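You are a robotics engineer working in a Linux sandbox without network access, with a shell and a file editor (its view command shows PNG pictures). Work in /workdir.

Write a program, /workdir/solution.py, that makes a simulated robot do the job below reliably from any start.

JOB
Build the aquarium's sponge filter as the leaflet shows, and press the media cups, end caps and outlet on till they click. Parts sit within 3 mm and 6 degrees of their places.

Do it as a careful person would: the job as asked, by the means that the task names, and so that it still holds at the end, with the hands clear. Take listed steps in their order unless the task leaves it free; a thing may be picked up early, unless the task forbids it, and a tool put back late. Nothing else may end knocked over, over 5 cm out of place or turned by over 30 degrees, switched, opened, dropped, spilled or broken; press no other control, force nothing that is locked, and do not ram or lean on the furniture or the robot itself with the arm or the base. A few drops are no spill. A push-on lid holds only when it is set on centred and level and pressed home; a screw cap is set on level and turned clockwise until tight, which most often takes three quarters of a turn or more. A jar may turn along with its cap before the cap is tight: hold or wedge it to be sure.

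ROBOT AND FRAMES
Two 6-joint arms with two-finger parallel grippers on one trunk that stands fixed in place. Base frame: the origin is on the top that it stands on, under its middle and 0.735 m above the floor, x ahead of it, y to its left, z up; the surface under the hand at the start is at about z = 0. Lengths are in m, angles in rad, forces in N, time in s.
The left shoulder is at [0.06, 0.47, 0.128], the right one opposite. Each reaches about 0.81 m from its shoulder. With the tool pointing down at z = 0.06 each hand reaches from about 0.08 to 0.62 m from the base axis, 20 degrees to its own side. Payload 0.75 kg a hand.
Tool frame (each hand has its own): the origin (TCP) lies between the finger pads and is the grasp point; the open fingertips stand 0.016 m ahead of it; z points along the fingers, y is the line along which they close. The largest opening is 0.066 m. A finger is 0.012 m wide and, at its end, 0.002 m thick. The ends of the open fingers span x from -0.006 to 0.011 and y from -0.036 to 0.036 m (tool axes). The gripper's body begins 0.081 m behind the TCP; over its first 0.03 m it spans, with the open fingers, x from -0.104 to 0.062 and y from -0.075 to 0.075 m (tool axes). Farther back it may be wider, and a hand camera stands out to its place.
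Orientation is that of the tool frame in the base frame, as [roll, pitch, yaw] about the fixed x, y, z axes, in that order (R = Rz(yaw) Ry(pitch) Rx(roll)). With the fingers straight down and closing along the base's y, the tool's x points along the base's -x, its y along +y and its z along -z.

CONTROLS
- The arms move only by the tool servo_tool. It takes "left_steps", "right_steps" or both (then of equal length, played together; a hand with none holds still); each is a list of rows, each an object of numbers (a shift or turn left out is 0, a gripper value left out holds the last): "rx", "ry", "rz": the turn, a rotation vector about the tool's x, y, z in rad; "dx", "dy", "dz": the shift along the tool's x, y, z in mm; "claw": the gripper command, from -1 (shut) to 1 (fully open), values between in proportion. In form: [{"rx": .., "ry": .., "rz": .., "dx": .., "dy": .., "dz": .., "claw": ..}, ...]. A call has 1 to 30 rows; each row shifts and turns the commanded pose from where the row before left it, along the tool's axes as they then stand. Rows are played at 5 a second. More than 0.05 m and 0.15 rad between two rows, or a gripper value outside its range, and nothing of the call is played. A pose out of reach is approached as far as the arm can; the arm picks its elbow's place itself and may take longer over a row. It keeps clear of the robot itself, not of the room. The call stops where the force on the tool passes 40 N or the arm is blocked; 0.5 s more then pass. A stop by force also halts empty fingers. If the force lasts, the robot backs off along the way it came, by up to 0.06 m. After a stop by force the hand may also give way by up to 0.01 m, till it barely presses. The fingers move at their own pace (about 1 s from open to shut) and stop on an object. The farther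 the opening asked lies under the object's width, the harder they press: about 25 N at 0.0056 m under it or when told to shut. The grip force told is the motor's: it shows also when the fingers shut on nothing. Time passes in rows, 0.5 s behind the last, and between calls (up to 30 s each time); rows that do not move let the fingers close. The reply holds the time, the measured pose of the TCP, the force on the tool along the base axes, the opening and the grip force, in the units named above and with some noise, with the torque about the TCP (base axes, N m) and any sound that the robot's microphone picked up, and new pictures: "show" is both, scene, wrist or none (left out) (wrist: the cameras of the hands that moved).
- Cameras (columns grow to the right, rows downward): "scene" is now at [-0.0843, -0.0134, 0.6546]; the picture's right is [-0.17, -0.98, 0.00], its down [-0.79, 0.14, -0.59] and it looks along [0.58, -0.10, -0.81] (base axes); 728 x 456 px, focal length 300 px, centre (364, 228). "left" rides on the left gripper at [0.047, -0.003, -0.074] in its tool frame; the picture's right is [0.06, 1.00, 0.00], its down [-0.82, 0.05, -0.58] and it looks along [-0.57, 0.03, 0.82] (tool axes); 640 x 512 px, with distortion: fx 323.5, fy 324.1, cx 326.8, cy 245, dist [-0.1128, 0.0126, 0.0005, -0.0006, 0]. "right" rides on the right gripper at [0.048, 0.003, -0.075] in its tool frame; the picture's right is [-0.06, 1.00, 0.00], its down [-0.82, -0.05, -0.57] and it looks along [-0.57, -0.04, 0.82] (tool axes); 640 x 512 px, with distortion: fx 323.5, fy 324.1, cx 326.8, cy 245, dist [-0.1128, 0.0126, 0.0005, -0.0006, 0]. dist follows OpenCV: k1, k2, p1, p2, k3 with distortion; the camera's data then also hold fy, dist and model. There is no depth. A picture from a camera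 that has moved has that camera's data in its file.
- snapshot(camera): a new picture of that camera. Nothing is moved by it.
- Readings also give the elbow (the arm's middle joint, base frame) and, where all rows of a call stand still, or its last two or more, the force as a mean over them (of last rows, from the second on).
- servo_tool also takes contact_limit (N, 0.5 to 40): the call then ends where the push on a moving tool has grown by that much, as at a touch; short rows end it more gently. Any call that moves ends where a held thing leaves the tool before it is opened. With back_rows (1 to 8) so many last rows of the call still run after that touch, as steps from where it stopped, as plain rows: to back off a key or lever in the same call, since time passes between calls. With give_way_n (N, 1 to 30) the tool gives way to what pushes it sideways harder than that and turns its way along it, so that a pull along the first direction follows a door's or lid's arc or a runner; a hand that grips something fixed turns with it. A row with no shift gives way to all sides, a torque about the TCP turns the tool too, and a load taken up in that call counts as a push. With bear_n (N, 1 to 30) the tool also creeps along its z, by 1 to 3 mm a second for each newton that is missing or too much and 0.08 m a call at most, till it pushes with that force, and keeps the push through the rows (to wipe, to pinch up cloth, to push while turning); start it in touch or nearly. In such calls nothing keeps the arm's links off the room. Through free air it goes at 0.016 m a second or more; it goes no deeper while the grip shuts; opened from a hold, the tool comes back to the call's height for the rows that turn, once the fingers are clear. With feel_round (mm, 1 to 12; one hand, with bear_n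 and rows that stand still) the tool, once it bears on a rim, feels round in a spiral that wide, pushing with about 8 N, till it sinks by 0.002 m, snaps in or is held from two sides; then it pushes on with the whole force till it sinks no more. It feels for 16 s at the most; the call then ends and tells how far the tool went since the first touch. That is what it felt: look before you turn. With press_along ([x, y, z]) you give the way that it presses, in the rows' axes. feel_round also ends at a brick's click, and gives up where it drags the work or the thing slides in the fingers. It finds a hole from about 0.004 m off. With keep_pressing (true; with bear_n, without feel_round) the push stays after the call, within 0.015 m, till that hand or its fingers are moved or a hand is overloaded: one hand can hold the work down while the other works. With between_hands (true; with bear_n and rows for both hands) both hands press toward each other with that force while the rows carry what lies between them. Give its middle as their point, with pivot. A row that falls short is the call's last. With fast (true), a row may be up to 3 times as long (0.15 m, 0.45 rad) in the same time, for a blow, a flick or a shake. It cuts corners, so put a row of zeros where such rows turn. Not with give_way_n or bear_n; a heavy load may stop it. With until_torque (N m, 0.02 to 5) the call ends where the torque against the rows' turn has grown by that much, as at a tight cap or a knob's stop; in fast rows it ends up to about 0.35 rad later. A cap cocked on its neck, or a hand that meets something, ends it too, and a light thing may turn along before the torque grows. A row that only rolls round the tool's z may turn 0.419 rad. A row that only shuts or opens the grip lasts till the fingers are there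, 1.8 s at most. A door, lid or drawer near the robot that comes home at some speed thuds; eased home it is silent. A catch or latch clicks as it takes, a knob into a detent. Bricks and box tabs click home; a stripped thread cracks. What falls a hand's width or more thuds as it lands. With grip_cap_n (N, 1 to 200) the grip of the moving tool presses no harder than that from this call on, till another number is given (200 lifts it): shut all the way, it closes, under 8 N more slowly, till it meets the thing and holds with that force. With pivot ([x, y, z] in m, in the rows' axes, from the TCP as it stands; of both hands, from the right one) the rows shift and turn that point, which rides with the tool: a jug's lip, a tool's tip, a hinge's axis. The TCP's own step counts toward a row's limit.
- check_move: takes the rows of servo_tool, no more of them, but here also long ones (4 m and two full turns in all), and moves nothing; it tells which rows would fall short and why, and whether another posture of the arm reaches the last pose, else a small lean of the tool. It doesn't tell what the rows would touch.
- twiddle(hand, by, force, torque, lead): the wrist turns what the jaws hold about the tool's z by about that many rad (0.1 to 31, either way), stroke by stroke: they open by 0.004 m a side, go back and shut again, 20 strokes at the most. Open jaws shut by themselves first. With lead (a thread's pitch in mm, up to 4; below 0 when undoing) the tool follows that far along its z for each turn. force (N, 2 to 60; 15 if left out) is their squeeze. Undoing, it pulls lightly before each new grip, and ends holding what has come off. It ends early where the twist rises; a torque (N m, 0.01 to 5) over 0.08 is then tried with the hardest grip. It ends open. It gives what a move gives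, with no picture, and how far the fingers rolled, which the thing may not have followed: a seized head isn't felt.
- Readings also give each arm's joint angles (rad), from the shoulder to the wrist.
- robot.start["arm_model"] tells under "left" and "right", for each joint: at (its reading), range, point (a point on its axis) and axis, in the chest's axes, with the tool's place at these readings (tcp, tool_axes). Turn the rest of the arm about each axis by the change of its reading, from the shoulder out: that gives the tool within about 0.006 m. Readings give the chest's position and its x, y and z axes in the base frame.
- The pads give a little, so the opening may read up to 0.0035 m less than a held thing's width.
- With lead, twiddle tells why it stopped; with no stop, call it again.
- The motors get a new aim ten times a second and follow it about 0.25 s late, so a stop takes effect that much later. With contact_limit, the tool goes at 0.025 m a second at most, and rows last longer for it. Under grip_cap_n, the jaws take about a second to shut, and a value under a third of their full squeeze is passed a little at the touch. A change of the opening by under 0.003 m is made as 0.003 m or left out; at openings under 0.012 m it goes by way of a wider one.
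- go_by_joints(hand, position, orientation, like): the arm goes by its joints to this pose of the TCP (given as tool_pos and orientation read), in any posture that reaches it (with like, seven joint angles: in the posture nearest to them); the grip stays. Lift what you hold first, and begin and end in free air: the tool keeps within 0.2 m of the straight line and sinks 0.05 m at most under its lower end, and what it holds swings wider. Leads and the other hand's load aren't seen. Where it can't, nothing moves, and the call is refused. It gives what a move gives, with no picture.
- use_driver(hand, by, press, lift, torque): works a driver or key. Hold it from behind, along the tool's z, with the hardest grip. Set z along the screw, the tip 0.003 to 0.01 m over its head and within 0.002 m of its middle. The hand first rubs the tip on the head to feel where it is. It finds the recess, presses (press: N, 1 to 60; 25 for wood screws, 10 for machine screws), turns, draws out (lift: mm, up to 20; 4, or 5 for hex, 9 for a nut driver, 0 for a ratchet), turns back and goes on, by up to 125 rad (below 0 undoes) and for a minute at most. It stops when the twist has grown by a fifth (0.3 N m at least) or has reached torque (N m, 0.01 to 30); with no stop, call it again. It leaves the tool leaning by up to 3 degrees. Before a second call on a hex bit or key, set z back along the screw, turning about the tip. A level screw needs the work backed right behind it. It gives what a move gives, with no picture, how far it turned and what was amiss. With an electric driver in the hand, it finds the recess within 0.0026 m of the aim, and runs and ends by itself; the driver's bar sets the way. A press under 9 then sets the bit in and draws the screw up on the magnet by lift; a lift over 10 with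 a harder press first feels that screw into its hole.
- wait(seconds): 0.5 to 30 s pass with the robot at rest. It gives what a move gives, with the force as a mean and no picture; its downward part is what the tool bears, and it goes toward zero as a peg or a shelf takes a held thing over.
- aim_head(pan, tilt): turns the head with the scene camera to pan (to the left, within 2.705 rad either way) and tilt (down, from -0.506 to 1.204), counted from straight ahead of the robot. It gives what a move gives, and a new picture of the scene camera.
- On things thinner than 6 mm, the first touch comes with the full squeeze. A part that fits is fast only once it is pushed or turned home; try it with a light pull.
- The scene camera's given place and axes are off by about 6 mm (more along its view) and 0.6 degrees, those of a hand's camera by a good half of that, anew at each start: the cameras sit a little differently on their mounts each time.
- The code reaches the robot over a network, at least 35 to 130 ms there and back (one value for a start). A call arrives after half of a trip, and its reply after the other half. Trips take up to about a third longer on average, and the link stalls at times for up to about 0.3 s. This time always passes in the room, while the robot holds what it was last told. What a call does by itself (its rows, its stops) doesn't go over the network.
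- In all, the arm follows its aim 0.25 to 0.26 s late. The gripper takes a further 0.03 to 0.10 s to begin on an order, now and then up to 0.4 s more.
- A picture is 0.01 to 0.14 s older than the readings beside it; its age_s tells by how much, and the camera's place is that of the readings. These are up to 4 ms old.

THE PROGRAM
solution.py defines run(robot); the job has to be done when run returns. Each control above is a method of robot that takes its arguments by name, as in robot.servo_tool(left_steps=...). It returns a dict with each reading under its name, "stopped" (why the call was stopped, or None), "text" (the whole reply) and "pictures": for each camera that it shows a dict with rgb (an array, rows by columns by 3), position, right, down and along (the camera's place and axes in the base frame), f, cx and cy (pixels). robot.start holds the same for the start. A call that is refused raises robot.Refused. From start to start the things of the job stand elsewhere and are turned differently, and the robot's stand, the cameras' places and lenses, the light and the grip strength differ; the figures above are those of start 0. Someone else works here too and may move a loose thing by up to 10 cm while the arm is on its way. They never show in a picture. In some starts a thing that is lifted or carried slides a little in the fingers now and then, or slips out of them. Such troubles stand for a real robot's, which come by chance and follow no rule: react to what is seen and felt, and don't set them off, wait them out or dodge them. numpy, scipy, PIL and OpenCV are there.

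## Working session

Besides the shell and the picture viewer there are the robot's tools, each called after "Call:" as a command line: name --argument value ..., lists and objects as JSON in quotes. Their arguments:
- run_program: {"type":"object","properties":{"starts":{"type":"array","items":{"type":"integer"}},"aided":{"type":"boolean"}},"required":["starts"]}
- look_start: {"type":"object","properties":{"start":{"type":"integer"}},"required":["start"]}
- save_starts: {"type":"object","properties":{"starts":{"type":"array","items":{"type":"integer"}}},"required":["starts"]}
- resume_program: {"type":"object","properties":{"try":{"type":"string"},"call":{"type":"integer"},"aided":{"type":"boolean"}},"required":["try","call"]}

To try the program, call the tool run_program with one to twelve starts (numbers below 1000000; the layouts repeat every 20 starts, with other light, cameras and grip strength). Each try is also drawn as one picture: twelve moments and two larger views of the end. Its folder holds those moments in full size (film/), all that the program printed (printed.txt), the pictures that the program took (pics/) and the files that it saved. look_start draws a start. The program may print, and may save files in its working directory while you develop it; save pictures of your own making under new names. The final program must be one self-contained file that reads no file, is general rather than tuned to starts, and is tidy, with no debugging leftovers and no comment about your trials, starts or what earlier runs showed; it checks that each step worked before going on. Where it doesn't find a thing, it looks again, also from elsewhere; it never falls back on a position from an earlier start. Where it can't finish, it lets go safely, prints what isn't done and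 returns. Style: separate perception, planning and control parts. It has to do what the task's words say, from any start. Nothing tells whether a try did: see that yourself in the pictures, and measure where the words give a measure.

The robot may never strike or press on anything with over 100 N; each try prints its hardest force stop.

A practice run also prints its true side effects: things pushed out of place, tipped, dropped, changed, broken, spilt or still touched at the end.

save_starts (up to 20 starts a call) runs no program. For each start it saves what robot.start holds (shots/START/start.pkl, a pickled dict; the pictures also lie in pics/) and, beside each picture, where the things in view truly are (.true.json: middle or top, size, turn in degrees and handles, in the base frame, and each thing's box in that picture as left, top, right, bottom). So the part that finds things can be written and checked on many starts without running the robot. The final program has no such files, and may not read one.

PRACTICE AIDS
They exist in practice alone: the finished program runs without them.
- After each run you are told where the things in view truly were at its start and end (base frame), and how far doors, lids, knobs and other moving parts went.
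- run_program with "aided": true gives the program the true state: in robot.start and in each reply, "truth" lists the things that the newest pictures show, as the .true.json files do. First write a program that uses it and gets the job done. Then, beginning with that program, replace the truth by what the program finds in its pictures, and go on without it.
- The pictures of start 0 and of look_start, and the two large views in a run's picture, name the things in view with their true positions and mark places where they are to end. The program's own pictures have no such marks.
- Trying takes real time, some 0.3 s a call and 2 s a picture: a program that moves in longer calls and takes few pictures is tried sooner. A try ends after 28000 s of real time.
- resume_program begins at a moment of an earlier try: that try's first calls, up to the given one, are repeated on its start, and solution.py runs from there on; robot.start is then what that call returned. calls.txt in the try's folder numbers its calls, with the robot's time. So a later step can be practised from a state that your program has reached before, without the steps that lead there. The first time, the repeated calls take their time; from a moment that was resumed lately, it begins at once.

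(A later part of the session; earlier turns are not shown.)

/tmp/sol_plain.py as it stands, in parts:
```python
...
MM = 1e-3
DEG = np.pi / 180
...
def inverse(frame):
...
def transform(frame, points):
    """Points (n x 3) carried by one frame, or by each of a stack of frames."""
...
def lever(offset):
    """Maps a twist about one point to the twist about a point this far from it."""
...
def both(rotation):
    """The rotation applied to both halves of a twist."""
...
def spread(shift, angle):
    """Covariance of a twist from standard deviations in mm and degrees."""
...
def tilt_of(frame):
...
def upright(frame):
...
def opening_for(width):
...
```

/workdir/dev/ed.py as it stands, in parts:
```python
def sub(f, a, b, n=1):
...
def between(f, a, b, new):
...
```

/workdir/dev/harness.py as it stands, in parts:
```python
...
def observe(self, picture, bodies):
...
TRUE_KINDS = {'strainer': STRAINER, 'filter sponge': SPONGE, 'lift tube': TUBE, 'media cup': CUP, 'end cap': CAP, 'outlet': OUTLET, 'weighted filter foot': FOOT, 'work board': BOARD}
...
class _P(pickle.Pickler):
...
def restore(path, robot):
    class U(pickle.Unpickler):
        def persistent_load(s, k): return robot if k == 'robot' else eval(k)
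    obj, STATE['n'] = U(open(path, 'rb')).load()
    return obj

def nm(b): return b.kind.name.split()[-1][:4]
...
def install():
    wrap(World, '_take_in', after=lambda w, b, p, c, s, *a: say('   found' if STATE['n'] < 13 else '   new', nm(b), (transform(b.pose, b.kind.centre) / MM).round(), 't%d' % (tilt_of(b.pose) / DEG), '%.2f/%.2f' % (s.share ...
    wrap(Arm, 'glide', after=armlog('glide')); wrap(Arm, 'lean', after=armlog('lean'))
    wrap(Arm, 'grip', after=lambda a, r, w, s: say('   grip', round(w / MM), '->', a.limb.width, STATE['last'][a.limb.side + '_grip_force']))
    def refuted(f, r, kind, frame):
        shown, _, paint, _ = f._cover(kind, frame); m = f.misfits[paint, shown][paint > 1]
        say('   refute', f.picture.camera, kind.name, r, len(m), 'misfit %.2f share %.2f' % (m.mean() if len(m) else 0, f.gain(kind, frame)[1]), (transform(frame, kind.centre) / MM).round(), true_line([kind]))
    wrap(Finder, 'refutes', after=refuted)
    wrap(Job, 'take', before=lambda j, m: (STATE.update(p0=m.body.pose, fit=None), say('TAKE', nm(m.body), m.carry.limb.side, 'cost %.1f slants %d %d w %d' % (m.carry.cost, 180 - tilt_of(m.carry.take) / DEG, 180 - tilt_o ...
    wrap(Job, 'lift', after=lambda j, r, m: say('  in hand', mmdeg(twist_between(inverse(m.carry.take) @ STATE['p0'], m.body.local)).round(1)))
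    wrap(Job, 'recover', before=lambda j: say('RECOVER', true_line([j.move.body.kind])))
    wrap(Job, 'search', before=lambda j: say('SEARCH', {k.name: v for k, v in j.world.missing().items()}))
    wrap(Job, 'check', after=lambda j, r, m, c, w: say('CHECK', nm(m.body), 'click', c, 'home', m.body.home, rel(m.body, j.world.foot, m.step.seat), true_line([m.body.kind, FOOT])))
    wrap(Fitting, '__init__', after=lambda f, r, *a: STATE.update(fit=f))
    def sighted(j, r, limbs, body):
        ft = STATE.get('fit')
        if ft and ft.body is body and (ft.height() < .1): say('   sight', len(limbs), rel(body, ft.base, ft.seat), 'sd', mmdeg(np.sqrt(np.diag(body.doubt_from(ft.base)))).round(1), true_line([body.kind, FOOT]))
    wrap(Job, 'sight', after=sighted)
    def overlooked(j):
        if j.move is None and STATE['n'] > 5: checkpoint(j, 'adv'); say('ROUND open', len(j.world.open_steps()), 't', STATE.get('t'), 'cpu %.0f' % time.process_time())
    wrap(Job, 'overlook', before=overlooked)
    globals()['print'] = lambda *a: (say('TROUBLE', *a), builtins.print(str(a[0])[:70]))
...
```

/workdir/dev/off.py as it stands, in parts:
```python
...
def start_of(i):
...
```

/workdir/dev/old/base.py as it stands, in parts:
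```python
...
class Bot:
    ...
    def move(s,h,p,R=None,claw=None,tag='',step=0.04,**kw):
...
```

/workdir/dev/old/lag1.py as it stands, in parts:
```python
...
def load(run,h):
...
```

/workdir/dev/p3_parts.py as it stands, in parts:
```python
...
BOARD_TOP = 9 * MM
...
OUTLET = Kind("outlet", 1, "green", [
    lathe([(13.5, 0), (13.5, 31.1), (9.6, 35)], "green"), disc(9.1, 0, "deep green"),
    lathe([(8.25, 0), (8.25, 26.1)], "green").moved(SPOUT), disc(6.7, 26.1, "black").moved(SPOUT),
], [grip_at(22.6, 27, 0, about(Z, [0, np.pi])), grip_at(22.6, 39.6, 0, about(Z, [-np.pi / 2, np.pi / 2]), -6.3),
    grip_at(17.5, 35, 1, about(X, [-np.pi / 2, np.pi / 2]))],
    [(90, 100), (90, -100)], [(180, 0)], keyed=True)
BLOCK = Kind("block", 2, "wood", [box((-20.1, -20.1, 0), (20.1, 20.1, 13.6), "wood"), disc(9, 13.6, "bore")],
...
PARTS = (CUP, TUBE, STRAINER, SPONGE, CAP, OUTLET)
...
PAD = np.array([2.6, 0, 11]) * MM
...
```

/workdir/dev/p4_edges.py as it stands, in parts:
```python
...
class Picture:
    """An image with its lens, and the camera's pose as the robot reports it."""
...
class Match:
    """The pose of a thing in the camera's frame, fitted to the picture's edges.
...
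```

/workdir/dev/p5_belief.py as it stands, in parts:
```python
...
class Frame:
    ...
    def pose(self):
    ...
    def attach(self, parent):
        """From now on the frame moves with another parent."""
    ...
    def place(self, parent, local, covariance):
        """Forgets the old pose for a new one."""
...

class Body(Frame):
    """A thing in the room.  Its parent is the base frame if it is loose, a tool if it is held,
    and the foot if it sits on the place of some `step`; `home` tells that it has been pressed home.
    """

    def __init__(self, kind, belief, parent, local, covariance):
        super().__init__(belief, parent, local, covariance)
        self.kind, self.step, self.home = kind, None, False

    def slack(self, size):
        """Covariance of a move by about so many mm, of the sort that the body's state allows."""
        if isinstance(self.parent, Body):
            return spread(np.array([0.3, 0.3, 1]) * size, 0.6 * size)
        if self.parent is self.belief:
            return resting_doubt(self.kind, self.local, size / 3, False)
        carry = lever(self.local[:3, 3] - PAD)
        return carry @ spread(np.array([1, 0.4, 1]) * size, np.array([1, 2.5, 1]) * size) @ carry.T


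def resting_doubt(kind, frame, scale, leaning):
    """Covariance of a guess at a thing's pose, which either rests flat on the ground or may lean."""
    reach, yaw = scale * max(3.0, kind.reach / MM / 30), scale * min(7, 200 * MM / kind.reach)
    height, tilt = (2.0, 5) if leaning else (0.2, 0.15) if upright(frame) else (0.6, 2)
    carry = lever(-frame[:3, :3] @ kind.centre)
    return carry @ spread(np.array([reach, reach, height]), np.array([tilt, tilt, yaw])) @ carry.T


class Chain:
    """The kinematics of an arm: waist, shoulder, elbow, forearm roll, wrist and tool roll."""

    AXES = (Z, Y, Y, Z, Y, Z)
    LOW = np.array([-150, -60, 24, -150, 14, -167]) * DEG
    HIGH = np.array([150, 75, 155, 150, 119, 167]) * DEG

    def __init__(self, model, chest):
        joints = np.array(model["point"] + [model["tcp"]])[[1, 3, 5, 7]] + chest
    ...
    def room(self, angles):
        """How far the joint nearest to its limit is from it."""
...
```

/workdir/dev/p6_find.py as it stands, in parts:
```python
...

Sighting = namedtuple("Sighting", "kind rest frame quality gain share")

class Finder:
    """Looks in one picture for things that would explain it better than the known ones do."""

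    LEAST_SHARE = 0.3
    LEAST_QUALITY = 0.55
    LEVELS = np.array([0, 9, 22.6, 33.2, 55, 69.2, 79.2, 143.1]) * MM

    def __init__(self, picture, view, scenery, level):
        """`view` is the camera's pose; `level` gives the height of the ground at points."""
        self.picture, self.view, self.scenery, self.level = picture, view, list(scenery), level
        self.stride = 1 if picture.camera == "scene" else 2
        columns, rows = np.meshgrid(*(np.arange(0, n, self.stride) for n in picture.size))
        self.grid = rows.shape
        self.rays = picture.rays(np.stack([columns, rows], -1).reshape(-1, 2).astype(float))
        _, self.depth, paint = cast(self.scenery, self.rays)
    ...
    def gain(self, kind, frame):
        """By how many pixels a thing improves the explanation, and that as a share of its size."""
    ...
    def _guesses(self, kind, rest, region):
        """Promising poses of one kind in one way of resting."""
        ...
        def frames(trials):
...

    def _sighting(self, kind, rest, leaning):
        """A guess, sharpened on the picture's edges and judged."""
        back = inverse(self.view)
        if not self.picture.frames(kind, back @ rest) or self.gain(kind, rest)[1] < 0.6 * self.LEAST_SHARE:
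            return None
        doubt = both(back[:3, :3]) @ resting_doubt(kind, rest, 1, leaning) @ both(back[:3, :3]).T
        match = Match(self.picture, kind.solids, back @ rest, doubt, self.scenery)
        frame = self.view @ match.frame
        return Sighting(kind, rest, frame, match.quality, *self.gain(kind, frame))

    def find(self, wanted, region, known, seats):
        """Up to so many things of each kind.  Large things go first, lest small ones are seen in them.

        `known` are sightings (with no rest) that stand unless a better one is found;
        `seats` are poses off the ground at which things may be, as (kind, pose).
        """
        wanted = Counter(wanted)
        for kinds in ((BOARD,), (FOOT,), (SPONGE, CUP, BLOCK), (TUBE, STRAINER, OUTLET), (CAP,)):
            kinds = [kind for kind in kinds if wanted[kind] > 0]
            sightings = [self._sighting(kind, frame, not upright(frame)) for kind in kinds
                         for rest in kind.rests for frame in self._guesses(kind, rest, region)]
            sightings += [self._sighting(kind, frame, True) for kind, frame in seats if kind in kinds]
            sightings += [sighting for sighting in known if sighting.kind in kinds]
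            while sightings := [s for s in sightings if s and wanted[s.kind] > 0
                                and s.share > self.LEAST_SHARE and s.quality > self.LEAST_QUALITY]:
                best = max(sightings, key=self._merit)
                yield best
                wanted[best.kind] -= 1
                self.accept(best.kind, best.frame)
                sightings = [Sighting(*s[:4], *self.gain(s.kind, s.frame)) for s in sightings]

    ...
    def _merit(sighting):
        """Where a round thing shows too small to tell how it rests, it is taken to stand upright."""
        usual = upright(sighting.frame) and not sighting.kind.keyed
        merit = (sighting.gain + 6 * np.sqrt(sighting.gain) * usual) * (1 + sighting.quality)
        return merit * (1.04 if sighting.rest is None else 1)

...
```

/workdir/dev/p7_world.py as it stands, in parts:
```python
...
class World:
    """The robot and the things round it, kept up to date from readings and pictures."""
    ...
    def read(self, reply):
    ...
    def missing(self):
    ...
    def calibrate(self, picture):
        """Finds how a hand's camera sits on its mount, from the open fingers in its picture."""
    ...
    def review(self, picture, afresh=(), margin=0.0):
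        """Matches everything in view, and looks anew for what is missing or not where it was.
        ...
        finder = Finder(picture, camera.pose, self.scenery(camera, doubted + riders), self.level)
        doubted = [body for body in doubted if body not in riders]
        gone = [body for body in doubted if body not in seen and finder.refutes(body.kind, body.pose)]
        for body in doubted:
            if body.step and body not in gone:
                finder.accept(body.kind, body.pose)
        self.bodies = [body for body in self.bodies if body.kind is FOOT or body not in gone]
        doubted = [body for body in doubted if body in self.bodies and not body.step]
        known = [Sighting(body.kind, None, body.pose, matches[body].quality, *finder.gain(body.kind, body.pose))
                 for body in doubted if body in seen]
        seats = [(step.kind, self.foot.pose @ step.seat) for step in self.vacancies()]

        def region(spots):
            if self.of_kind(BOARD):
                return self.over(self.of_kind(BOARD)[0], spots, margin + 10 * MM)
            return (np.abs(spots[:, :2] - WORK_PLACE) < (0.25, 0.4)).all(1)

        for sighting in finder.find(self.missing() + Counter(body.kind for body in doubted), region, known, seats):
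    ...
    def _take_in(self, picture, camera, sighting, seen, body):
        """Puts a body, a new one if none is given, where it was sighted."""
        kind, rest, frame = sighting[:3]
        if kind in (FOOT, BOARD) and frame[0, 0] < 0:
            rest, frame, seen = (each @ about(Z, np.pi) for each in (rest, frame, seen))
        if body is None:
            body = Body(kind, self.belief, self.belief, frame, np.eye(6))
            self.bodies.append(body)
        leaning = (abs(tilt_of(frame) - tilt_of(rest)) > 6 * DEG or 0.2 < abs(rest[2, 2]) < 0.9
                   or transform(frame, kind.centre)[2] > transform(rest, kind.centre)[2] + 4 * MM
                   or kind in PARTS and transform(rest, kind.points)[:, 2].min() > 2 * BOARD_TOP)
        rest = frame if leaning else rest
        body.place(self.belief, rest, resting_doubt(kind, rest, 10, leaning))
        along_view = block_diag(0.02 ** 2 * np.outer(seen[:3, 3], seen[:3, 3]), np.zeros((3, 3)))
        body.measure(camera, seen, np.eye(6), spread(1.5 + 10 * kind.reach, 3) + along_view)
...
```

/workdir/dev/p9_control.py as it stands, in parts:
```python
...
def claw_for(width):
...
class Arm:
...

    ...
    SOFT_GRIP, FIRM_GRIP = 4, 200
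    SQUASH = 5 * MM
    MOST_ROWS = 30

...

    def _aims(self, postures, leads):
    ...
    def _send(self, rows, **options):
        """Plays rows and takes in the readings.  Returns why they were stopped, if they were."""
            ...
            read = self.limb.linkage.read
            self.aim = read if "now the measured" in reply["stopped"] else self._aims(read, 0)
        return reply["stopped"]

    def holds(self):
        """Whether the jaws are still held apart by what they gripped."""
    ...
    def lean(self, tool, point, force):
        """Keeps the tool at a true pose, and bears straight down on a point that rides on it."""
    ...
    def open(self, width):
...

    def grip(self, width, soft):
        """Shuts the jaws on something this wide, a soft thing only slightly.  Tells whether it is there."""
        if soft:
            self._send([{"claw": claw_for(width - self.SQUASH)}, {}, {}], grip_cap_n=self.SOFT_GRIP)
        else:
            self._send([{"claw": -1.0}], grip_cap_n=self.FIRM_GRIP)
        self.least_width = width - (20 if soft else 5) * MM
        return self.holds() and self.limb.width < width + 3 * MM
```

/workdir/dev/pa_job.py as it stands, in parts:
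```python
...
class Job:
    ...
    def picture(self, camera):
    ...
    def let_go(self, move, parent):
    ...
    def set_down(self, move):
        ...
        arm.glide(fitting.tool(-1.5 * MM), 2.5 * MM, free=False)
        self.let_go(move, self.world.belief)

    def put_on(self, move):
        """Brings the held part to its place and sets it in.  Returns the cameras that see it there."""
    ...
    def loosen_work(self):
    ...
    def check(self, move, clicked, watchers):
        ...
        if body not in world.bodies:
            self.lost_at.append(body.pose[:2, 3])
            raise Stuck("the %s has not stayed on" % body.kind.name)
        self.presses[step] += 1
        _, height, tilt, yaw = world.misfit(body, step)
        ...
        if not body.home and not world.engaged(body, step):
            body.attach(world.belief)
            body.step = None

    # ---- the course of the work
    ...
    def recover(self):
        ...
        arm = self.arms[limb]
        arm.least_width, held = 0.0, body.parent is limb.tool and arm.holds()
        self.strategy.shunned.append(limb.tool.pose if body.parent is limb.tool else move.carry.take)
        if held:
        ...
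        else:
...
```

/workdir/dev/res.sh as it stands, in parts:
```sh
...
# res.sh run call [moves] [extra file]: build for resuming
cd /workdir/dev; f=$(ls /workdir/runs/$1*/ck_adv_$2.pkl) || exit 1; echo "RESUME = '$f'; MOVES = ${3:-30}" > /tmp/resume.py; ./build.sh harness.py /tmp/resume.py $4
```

```bash
cd /workdir/dev; python3 - <<'EOF'
from ed import *
between('p9_control.py','    def grip(self, width, soft):',None,'''    def grip(self, width, soft):
        """Shuts the jaws on something this wide, a soft thing only slightly.  Tells whether it is there."""
        if soft:
            for opening in (width + 2 * MM, width - self.SQUASH):
                self._send([{"claw": claw_for(opening)}], grip_cap_n=self.SOFT_GRIP)
            self._send([{}] * 6)
        else:
            self._send([{"claw": -1.0}], grip_cap_n=self.FIRM_GRIP)
        self.least_width = width - (20 if soft else 5) * MM
        return self.holds() and self.limb.width < width + 3 * MM
''')
sub('p9_control.py','SQUASH = 5 * MM','SQUASH = 7 * MM')
sub('p9_control.py','''            self.aim = read if "now the measured" in reply["stopped"] else self._aims(read, 0)
''','''            self.aim = read if "now the measured" in reply["stopped"] else self._aims(read, 0)
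            if "left the tool" in reply["stopped"]:
                self.least_width = 0.0
''')
sub('pa_job.py','''        arm.least_width, held = 0.0, body.parent is limb.tool and arm.holds()
''','''        held = body.parent is limb.tool and arm.holds()
''')
sub('pa_job.py','''                self.lost_at.append(body.pose[:2, 3])
            arm.open(opening_for(move.carry.width))''','''                self.lost_at.append(body.pose[:2, 3])
                self.loosen_work()
            arm.open(opening_for(move.carry.width))''')
# leaning as a state
between('p5_belief.py','class Body(Frame):','class Chain:','''class Body(Frame):
    """A thing in the room.  Its parent is the base frame if it is loose, a tool if it is held,
    and the foot if it sits on the place of some `step`; `home` tells that it has been pressed home.
    """

    def __init__(self, kind, belief, parent, local, covariance):
        super().__init__(belief, parent, local, covariance)
        self.kind, self.step, self.home, self.leaning = kind, None, False, False

    def slack(self, size):
        """Covariance of a move by about so many mm, of the sort that the body's state allows."""
        if isinstance(self.parent, Body):
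            return spread(np.array([0.3, 0.3, 1]) * size, 0.6 * size)
        if self.parent is self.belief:
            return resting_doubt(self.kind, self.local, size / 3, self.leaning)
        carry = lever(self.local[:3, 3] - PAD)
        return carry @ spread(np.array([1, 0.4, 1]) * size, np.array([1, 2.5, 1]) * size) @ carry.T

    def rest(self, frame, scale, leaning=False):
        """From now on the body is loose, and rests somewhere near a pose."""
        self.place(self.belief, frame, resting_doubt(self.kind, frame, scale, leaning))
        self.step, self.home, self.leaning = None, False, leaning


def resting_doubt(kind, frame, scale, leaning):
    """Covariance of a guess at a thing's pose, which either rests flat on the ground or may lean."""
    reach, yaw = scale * max(3.0, kind.reach / MM / 30), scale * min(7, 200 * MM / kind.reach)
    height, tilt = min(scale, 1) * np.array((2.0, 5) if leaning else (0.2, 0.15) if upright(frame) else (0.4, 0.8))
    carry = lever(-frame[:3, :3] @ kind.centre)
    return carry @ spread(np.array([reach, reach, height]), np.array([tilt, tilt, yaw])) @ carry.T


''')
sub('p6_find.py','Sighting = namedtuple("Sighting", "kind rest frame quality gain share")','Sighting = namedtuple("Sighting", "kind rest leaning frame quality gain share")')
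between('p6_find.py','    def _sighting(self','    def find(self','''    def _sightings(self, kind, rest, flat):
        """A guess, sharpened on the picture's edges: resting flat if it may and, if that fits badly, leaning."""
        back = inverse(self.view)
        if not self.picture.frames(kind, back @ rest) or self.gain(kind, rest)[1] < 0.6 * self.LEAST_SHARE:
            return
        for leaning in [False] * flat + [True] * (kind in PARTS):
            doubt = both(back[:3, :3]) @ resting_doubt(kind, rest, 1, leaning) @ both(back[:3, :3]).T
            match = Match(self.picture, kind.solids, back @ rest, doubt, self.scenery)
            frame = self.view @ match.frame
            yield Sighting(kind, rest, leaning, frame, match.quality, *self.gain(kind, frame))
            if match.quality > self.GOOD_QUALITY:
                return

''')
sub('p6_find.py','''    LEAST_QUALITY = 0.55
''','''    LEAST_QUALITY = 0.55
    GOOD_QUALITY = 0.85
''')
between('p6_find.py','            sightings = [self._sighting(kind, frame, not','                best = max(','''            guesses = [(kind, frame, not 0.2 < abs(rest[2, 2]) < 0.9) for kind in kinds
                       for rest in kind.rests for frame in self._guesses(kind, rest, region)]
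            guesses += [(kind, frame, False) for kind, frame in seats if kind in kinds]
            sightings = [sighting for guess in guesses for sighting in self._sightings(*guess)]
            sightings += [sighting for sighting in known if sighting.kind in kinds]
            while sightings := [s for s in sightings if wanted[s.kind] > 0
                                and s.share > self.LEAST_SHARE and s.quality > self.LEAST_QUALITY]:
''')
sub('p6_find.py','Sighting(*s[:4], *self.gain','Sighting(*s[:5], *self.gain')
sub('p6_find.py','''        return merit * (1.04 if sighting.rest is None else 1)''','''        return merit * (1.04 if sighting.rest is None else 1) * (0.9 if sighting.leaning else 1)''')
sub('p7_world.py','''        known = [Sighting(body.kind, None, body.pose, matches[body].quality, *finder.gain(body.kind, body.pose))
                 for body in doubted if body in seen]''','''        known = [Sighting(body.kind, None, body.leaning, body.pose, matches[body].quality,
                          *finder.gain(body.kind, body.pose)) for body in doubted if body in seen]''')
sub('p7_world.py','kind, rest, frame = sighting[:3]','kind, rest, leaning, frame = sighting[:4]')
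between('p7_world.py','        leaning = (abs(tilt_of','        along_view =','''        leaning = leaning or kind in PARTS and transform(rest, kind.points)[:, 2].min() > 2 * BOARD_TOP
        body.rest(frame if leaning else rest, 10, leaning)
''')
sub('p3_parts.py','[(90, 100), (90, -100)]','[(90, 101), (90, -101)]')
sub('pa_job.py','''        self.let_go(move, self.world.belief)
''','''        self.let_go(move, self.world.belief)
        move.body.rest(move.spot, 2)
''')
sub('pa_job.py','''            body.attach(world.belief)
            body.step = None
''','''            body.rest(body.pose, 1, leaning=True)
''')
sub('harness.py',"'ON SEAT' if b.step else ''","'ON SEAT' if b.step else 'leaning' if b.leaning else ''")
sub('harness.py',"    obj, STATE['n'] = U(open(path, 'rb')).load()\n","    obj, STATE['n'] = U(open(path, 'rb')).load()\n    for b in getattr(obj, 'world', obj).bodies: b.__dict__.setdefault('leaning', False)\n")
EOF
cat > /tmp/t4.py <<'EOF'
exec(open('/workdir/dev/rep.py').read())
say=lambda *a:None
for i in map(int,sys.argv[1:]):
    s=start_of(i); w=World(s); P={c:Picture(c,s['pictures'][c]) for c in ('scene','left','right')}; t=time.process_time()
    for c in ('left','right'): w.calibrate(P[c])
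    w.review(P['scene'])
    for c in ('left','right'): w.observe(P[c],w.bodies)
    for c in ('left','right'): w.review(P[c],[b for b in w.bodies if not upright(b.pose) or b.kind is OUTLET])
    out=[]
    for b in w.bodies:
        if b.kind in PARTS:
            c=transform(b.pose,b.kind.centre); T=[x for x in s['truth'] if TRUE_KINDS.get(x['name']) is b.kind]
            x=min(T,key=lambda x:np.linalg.norm(x['centre']-c)); e=np.linalg.norm(x['centre']-c)/MM; dt=tilt_of(b.pose)/DEG-x['tilt']
            if e>12 or abs(dt)>3 or b.leaning: out.append('%s e%.0f t%.0f/%d%s'%(nm(b),e,tilt_of(b.pose)/DEG,x['tilt'],' L'*b.leaning))
    print(i,'%.0fs'%(time.process_time()-t),{k.name:v for k,v in w.missing().items()},out)
EOF
(python3 /tmp/t4.py 0 1 2 3 4 5 6 7 8 9 > /tmp/e0.txt 2>&1 & python3 /tmp/t4.py 10 11 12 13 14 15 16 17 18 19 > /tmp/e1.txt 2>&1; wait); cat /tmp/e0.txt /tmp/e1.txt
```

```text
0 11s {} []
Traceback (most recent call last):
  File "/tmp/t4.py", line 14, in <module>
    if e>12 or abs(dt)>3 or b.leaning: out.append('%s e%.0f t%.0f/%d%s'%(nm(b),e,tilt_of(b.pose)/DEG,x['tilt'],' L'*b.leaning))
                                                                                                               ~~~~^~~~~~~~~~
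TypeError: can't multiply sequence by non-int of type 'numpy.bool'
10 10s {} []
11 10s {} []
Traceback (most recent call last):
  File "/tmp/t4.py", line 14, in <module>
    if e>12 or abs(dt)>3 or b.leaning: out.append('%s e%.0f t%.0f/%d%s'%(nm(b),e,tilt_of(b.pose)/DEG,x['tilt'],' L'*b.leaning))
                                                                                                               ~~~~^~~~~~~~~~
TypeError: can't multiply sequence by non-int of type 'numpy.bool'
```

```bash
cd /workdir; ls; ls dev; wc -l dev/p*.py dev/harness.py; cat dev/build.sh 2>/dev/null || cat build.sh; cat /tmp/t4.py
```

```text
__pycache__
dev
pics
runs
shots
solution.py
start0
bak
build.sh
crop.py
ed.py
evset.py
find1.py
harness.py
lagx.py
leaf.py
leanx.py
leanx2.py
lg.sh
mkset.py
mkw.py
mont.py
off.py
old
ov.py
p1_geom.py
p2_solid.py
p3_parts.py
p4_edges.py
p5_belief.py
p6_find.py
p7_world.py
p8_plan.py
p9_control.py
pa_job.py
plan1.py
plan2.py
plan3.py
rep.py
res.sh
smoke.py
   106 dev/p1_geom.py
   102 dev/p2_solid.py
   136 dev/p3_parts.py
   248 dev/p4_edges.py
   237 dev/p5_belief.py
   159 dev/p6_find.py
   281 dev/p7_world.py
   326 dev/p8_plan.py
   126 dev/p9_control.py
   358 dev/pa_job.py
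    18 dev/plan1.py
    14 dev/plan2.py
    12 dev/plan3.py
   109 dev/harness.py
  2232 total
#!/bin/bash
# build.sh [extra files]: concatenates the pieces into solution.py
cd /workdir/dev; cat p[0-9a-z]_*.py "$@" > ../solution.py; python3 -m py_compile ../solution.py && wc -l ../solution.py
exec(open('/workdir/dev/rep.py').read())
say=lambda *a:None
for i in map(int,sys.argv[1:]):
    s=start_of(i); w=World(s); P={c:Picture(c,s['pictures'][c]) for c in ('scene','left','right')}; t=time.process_time()
    for c in ('left','right'): w.calibrate(P[c])
    w.review(P['scene'])
    for c in ('left','right'): w.observe(P[c],w.bodies)
    for c in ('left','right'): w.review(P[c],[b for b in w.bodies if not upright(b.pose) or b.kind is OUTLET])
    out=[]
    for b in w.bodies:
        if b.kind in PARTS:
            c=transform(b.pose,b.kind.centre); T=[x for x in s['truth'] if TRUE_KINDS.get(x['name']) is b.kind]
            x=min(T,key=lambda x:np.linalg.norm(x['centre']-c)); e=np.linalg.norm(x['centre']-c)/MM; dt=tilt_of(b.pose)/DEG-x['tilt']
            if e>12 or abs(dt)>3 or b.leaning: out.append('%s e%.0f t%.0f/%d%s'%(nm(b),e,tilt_of(b.pose)/DEG,x['tilt'],' L'*b.leaning))
    print(i,'%.0fs'%(time.process_time()-t),{k.name:v for k,v in w.missing().items()},out)
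```

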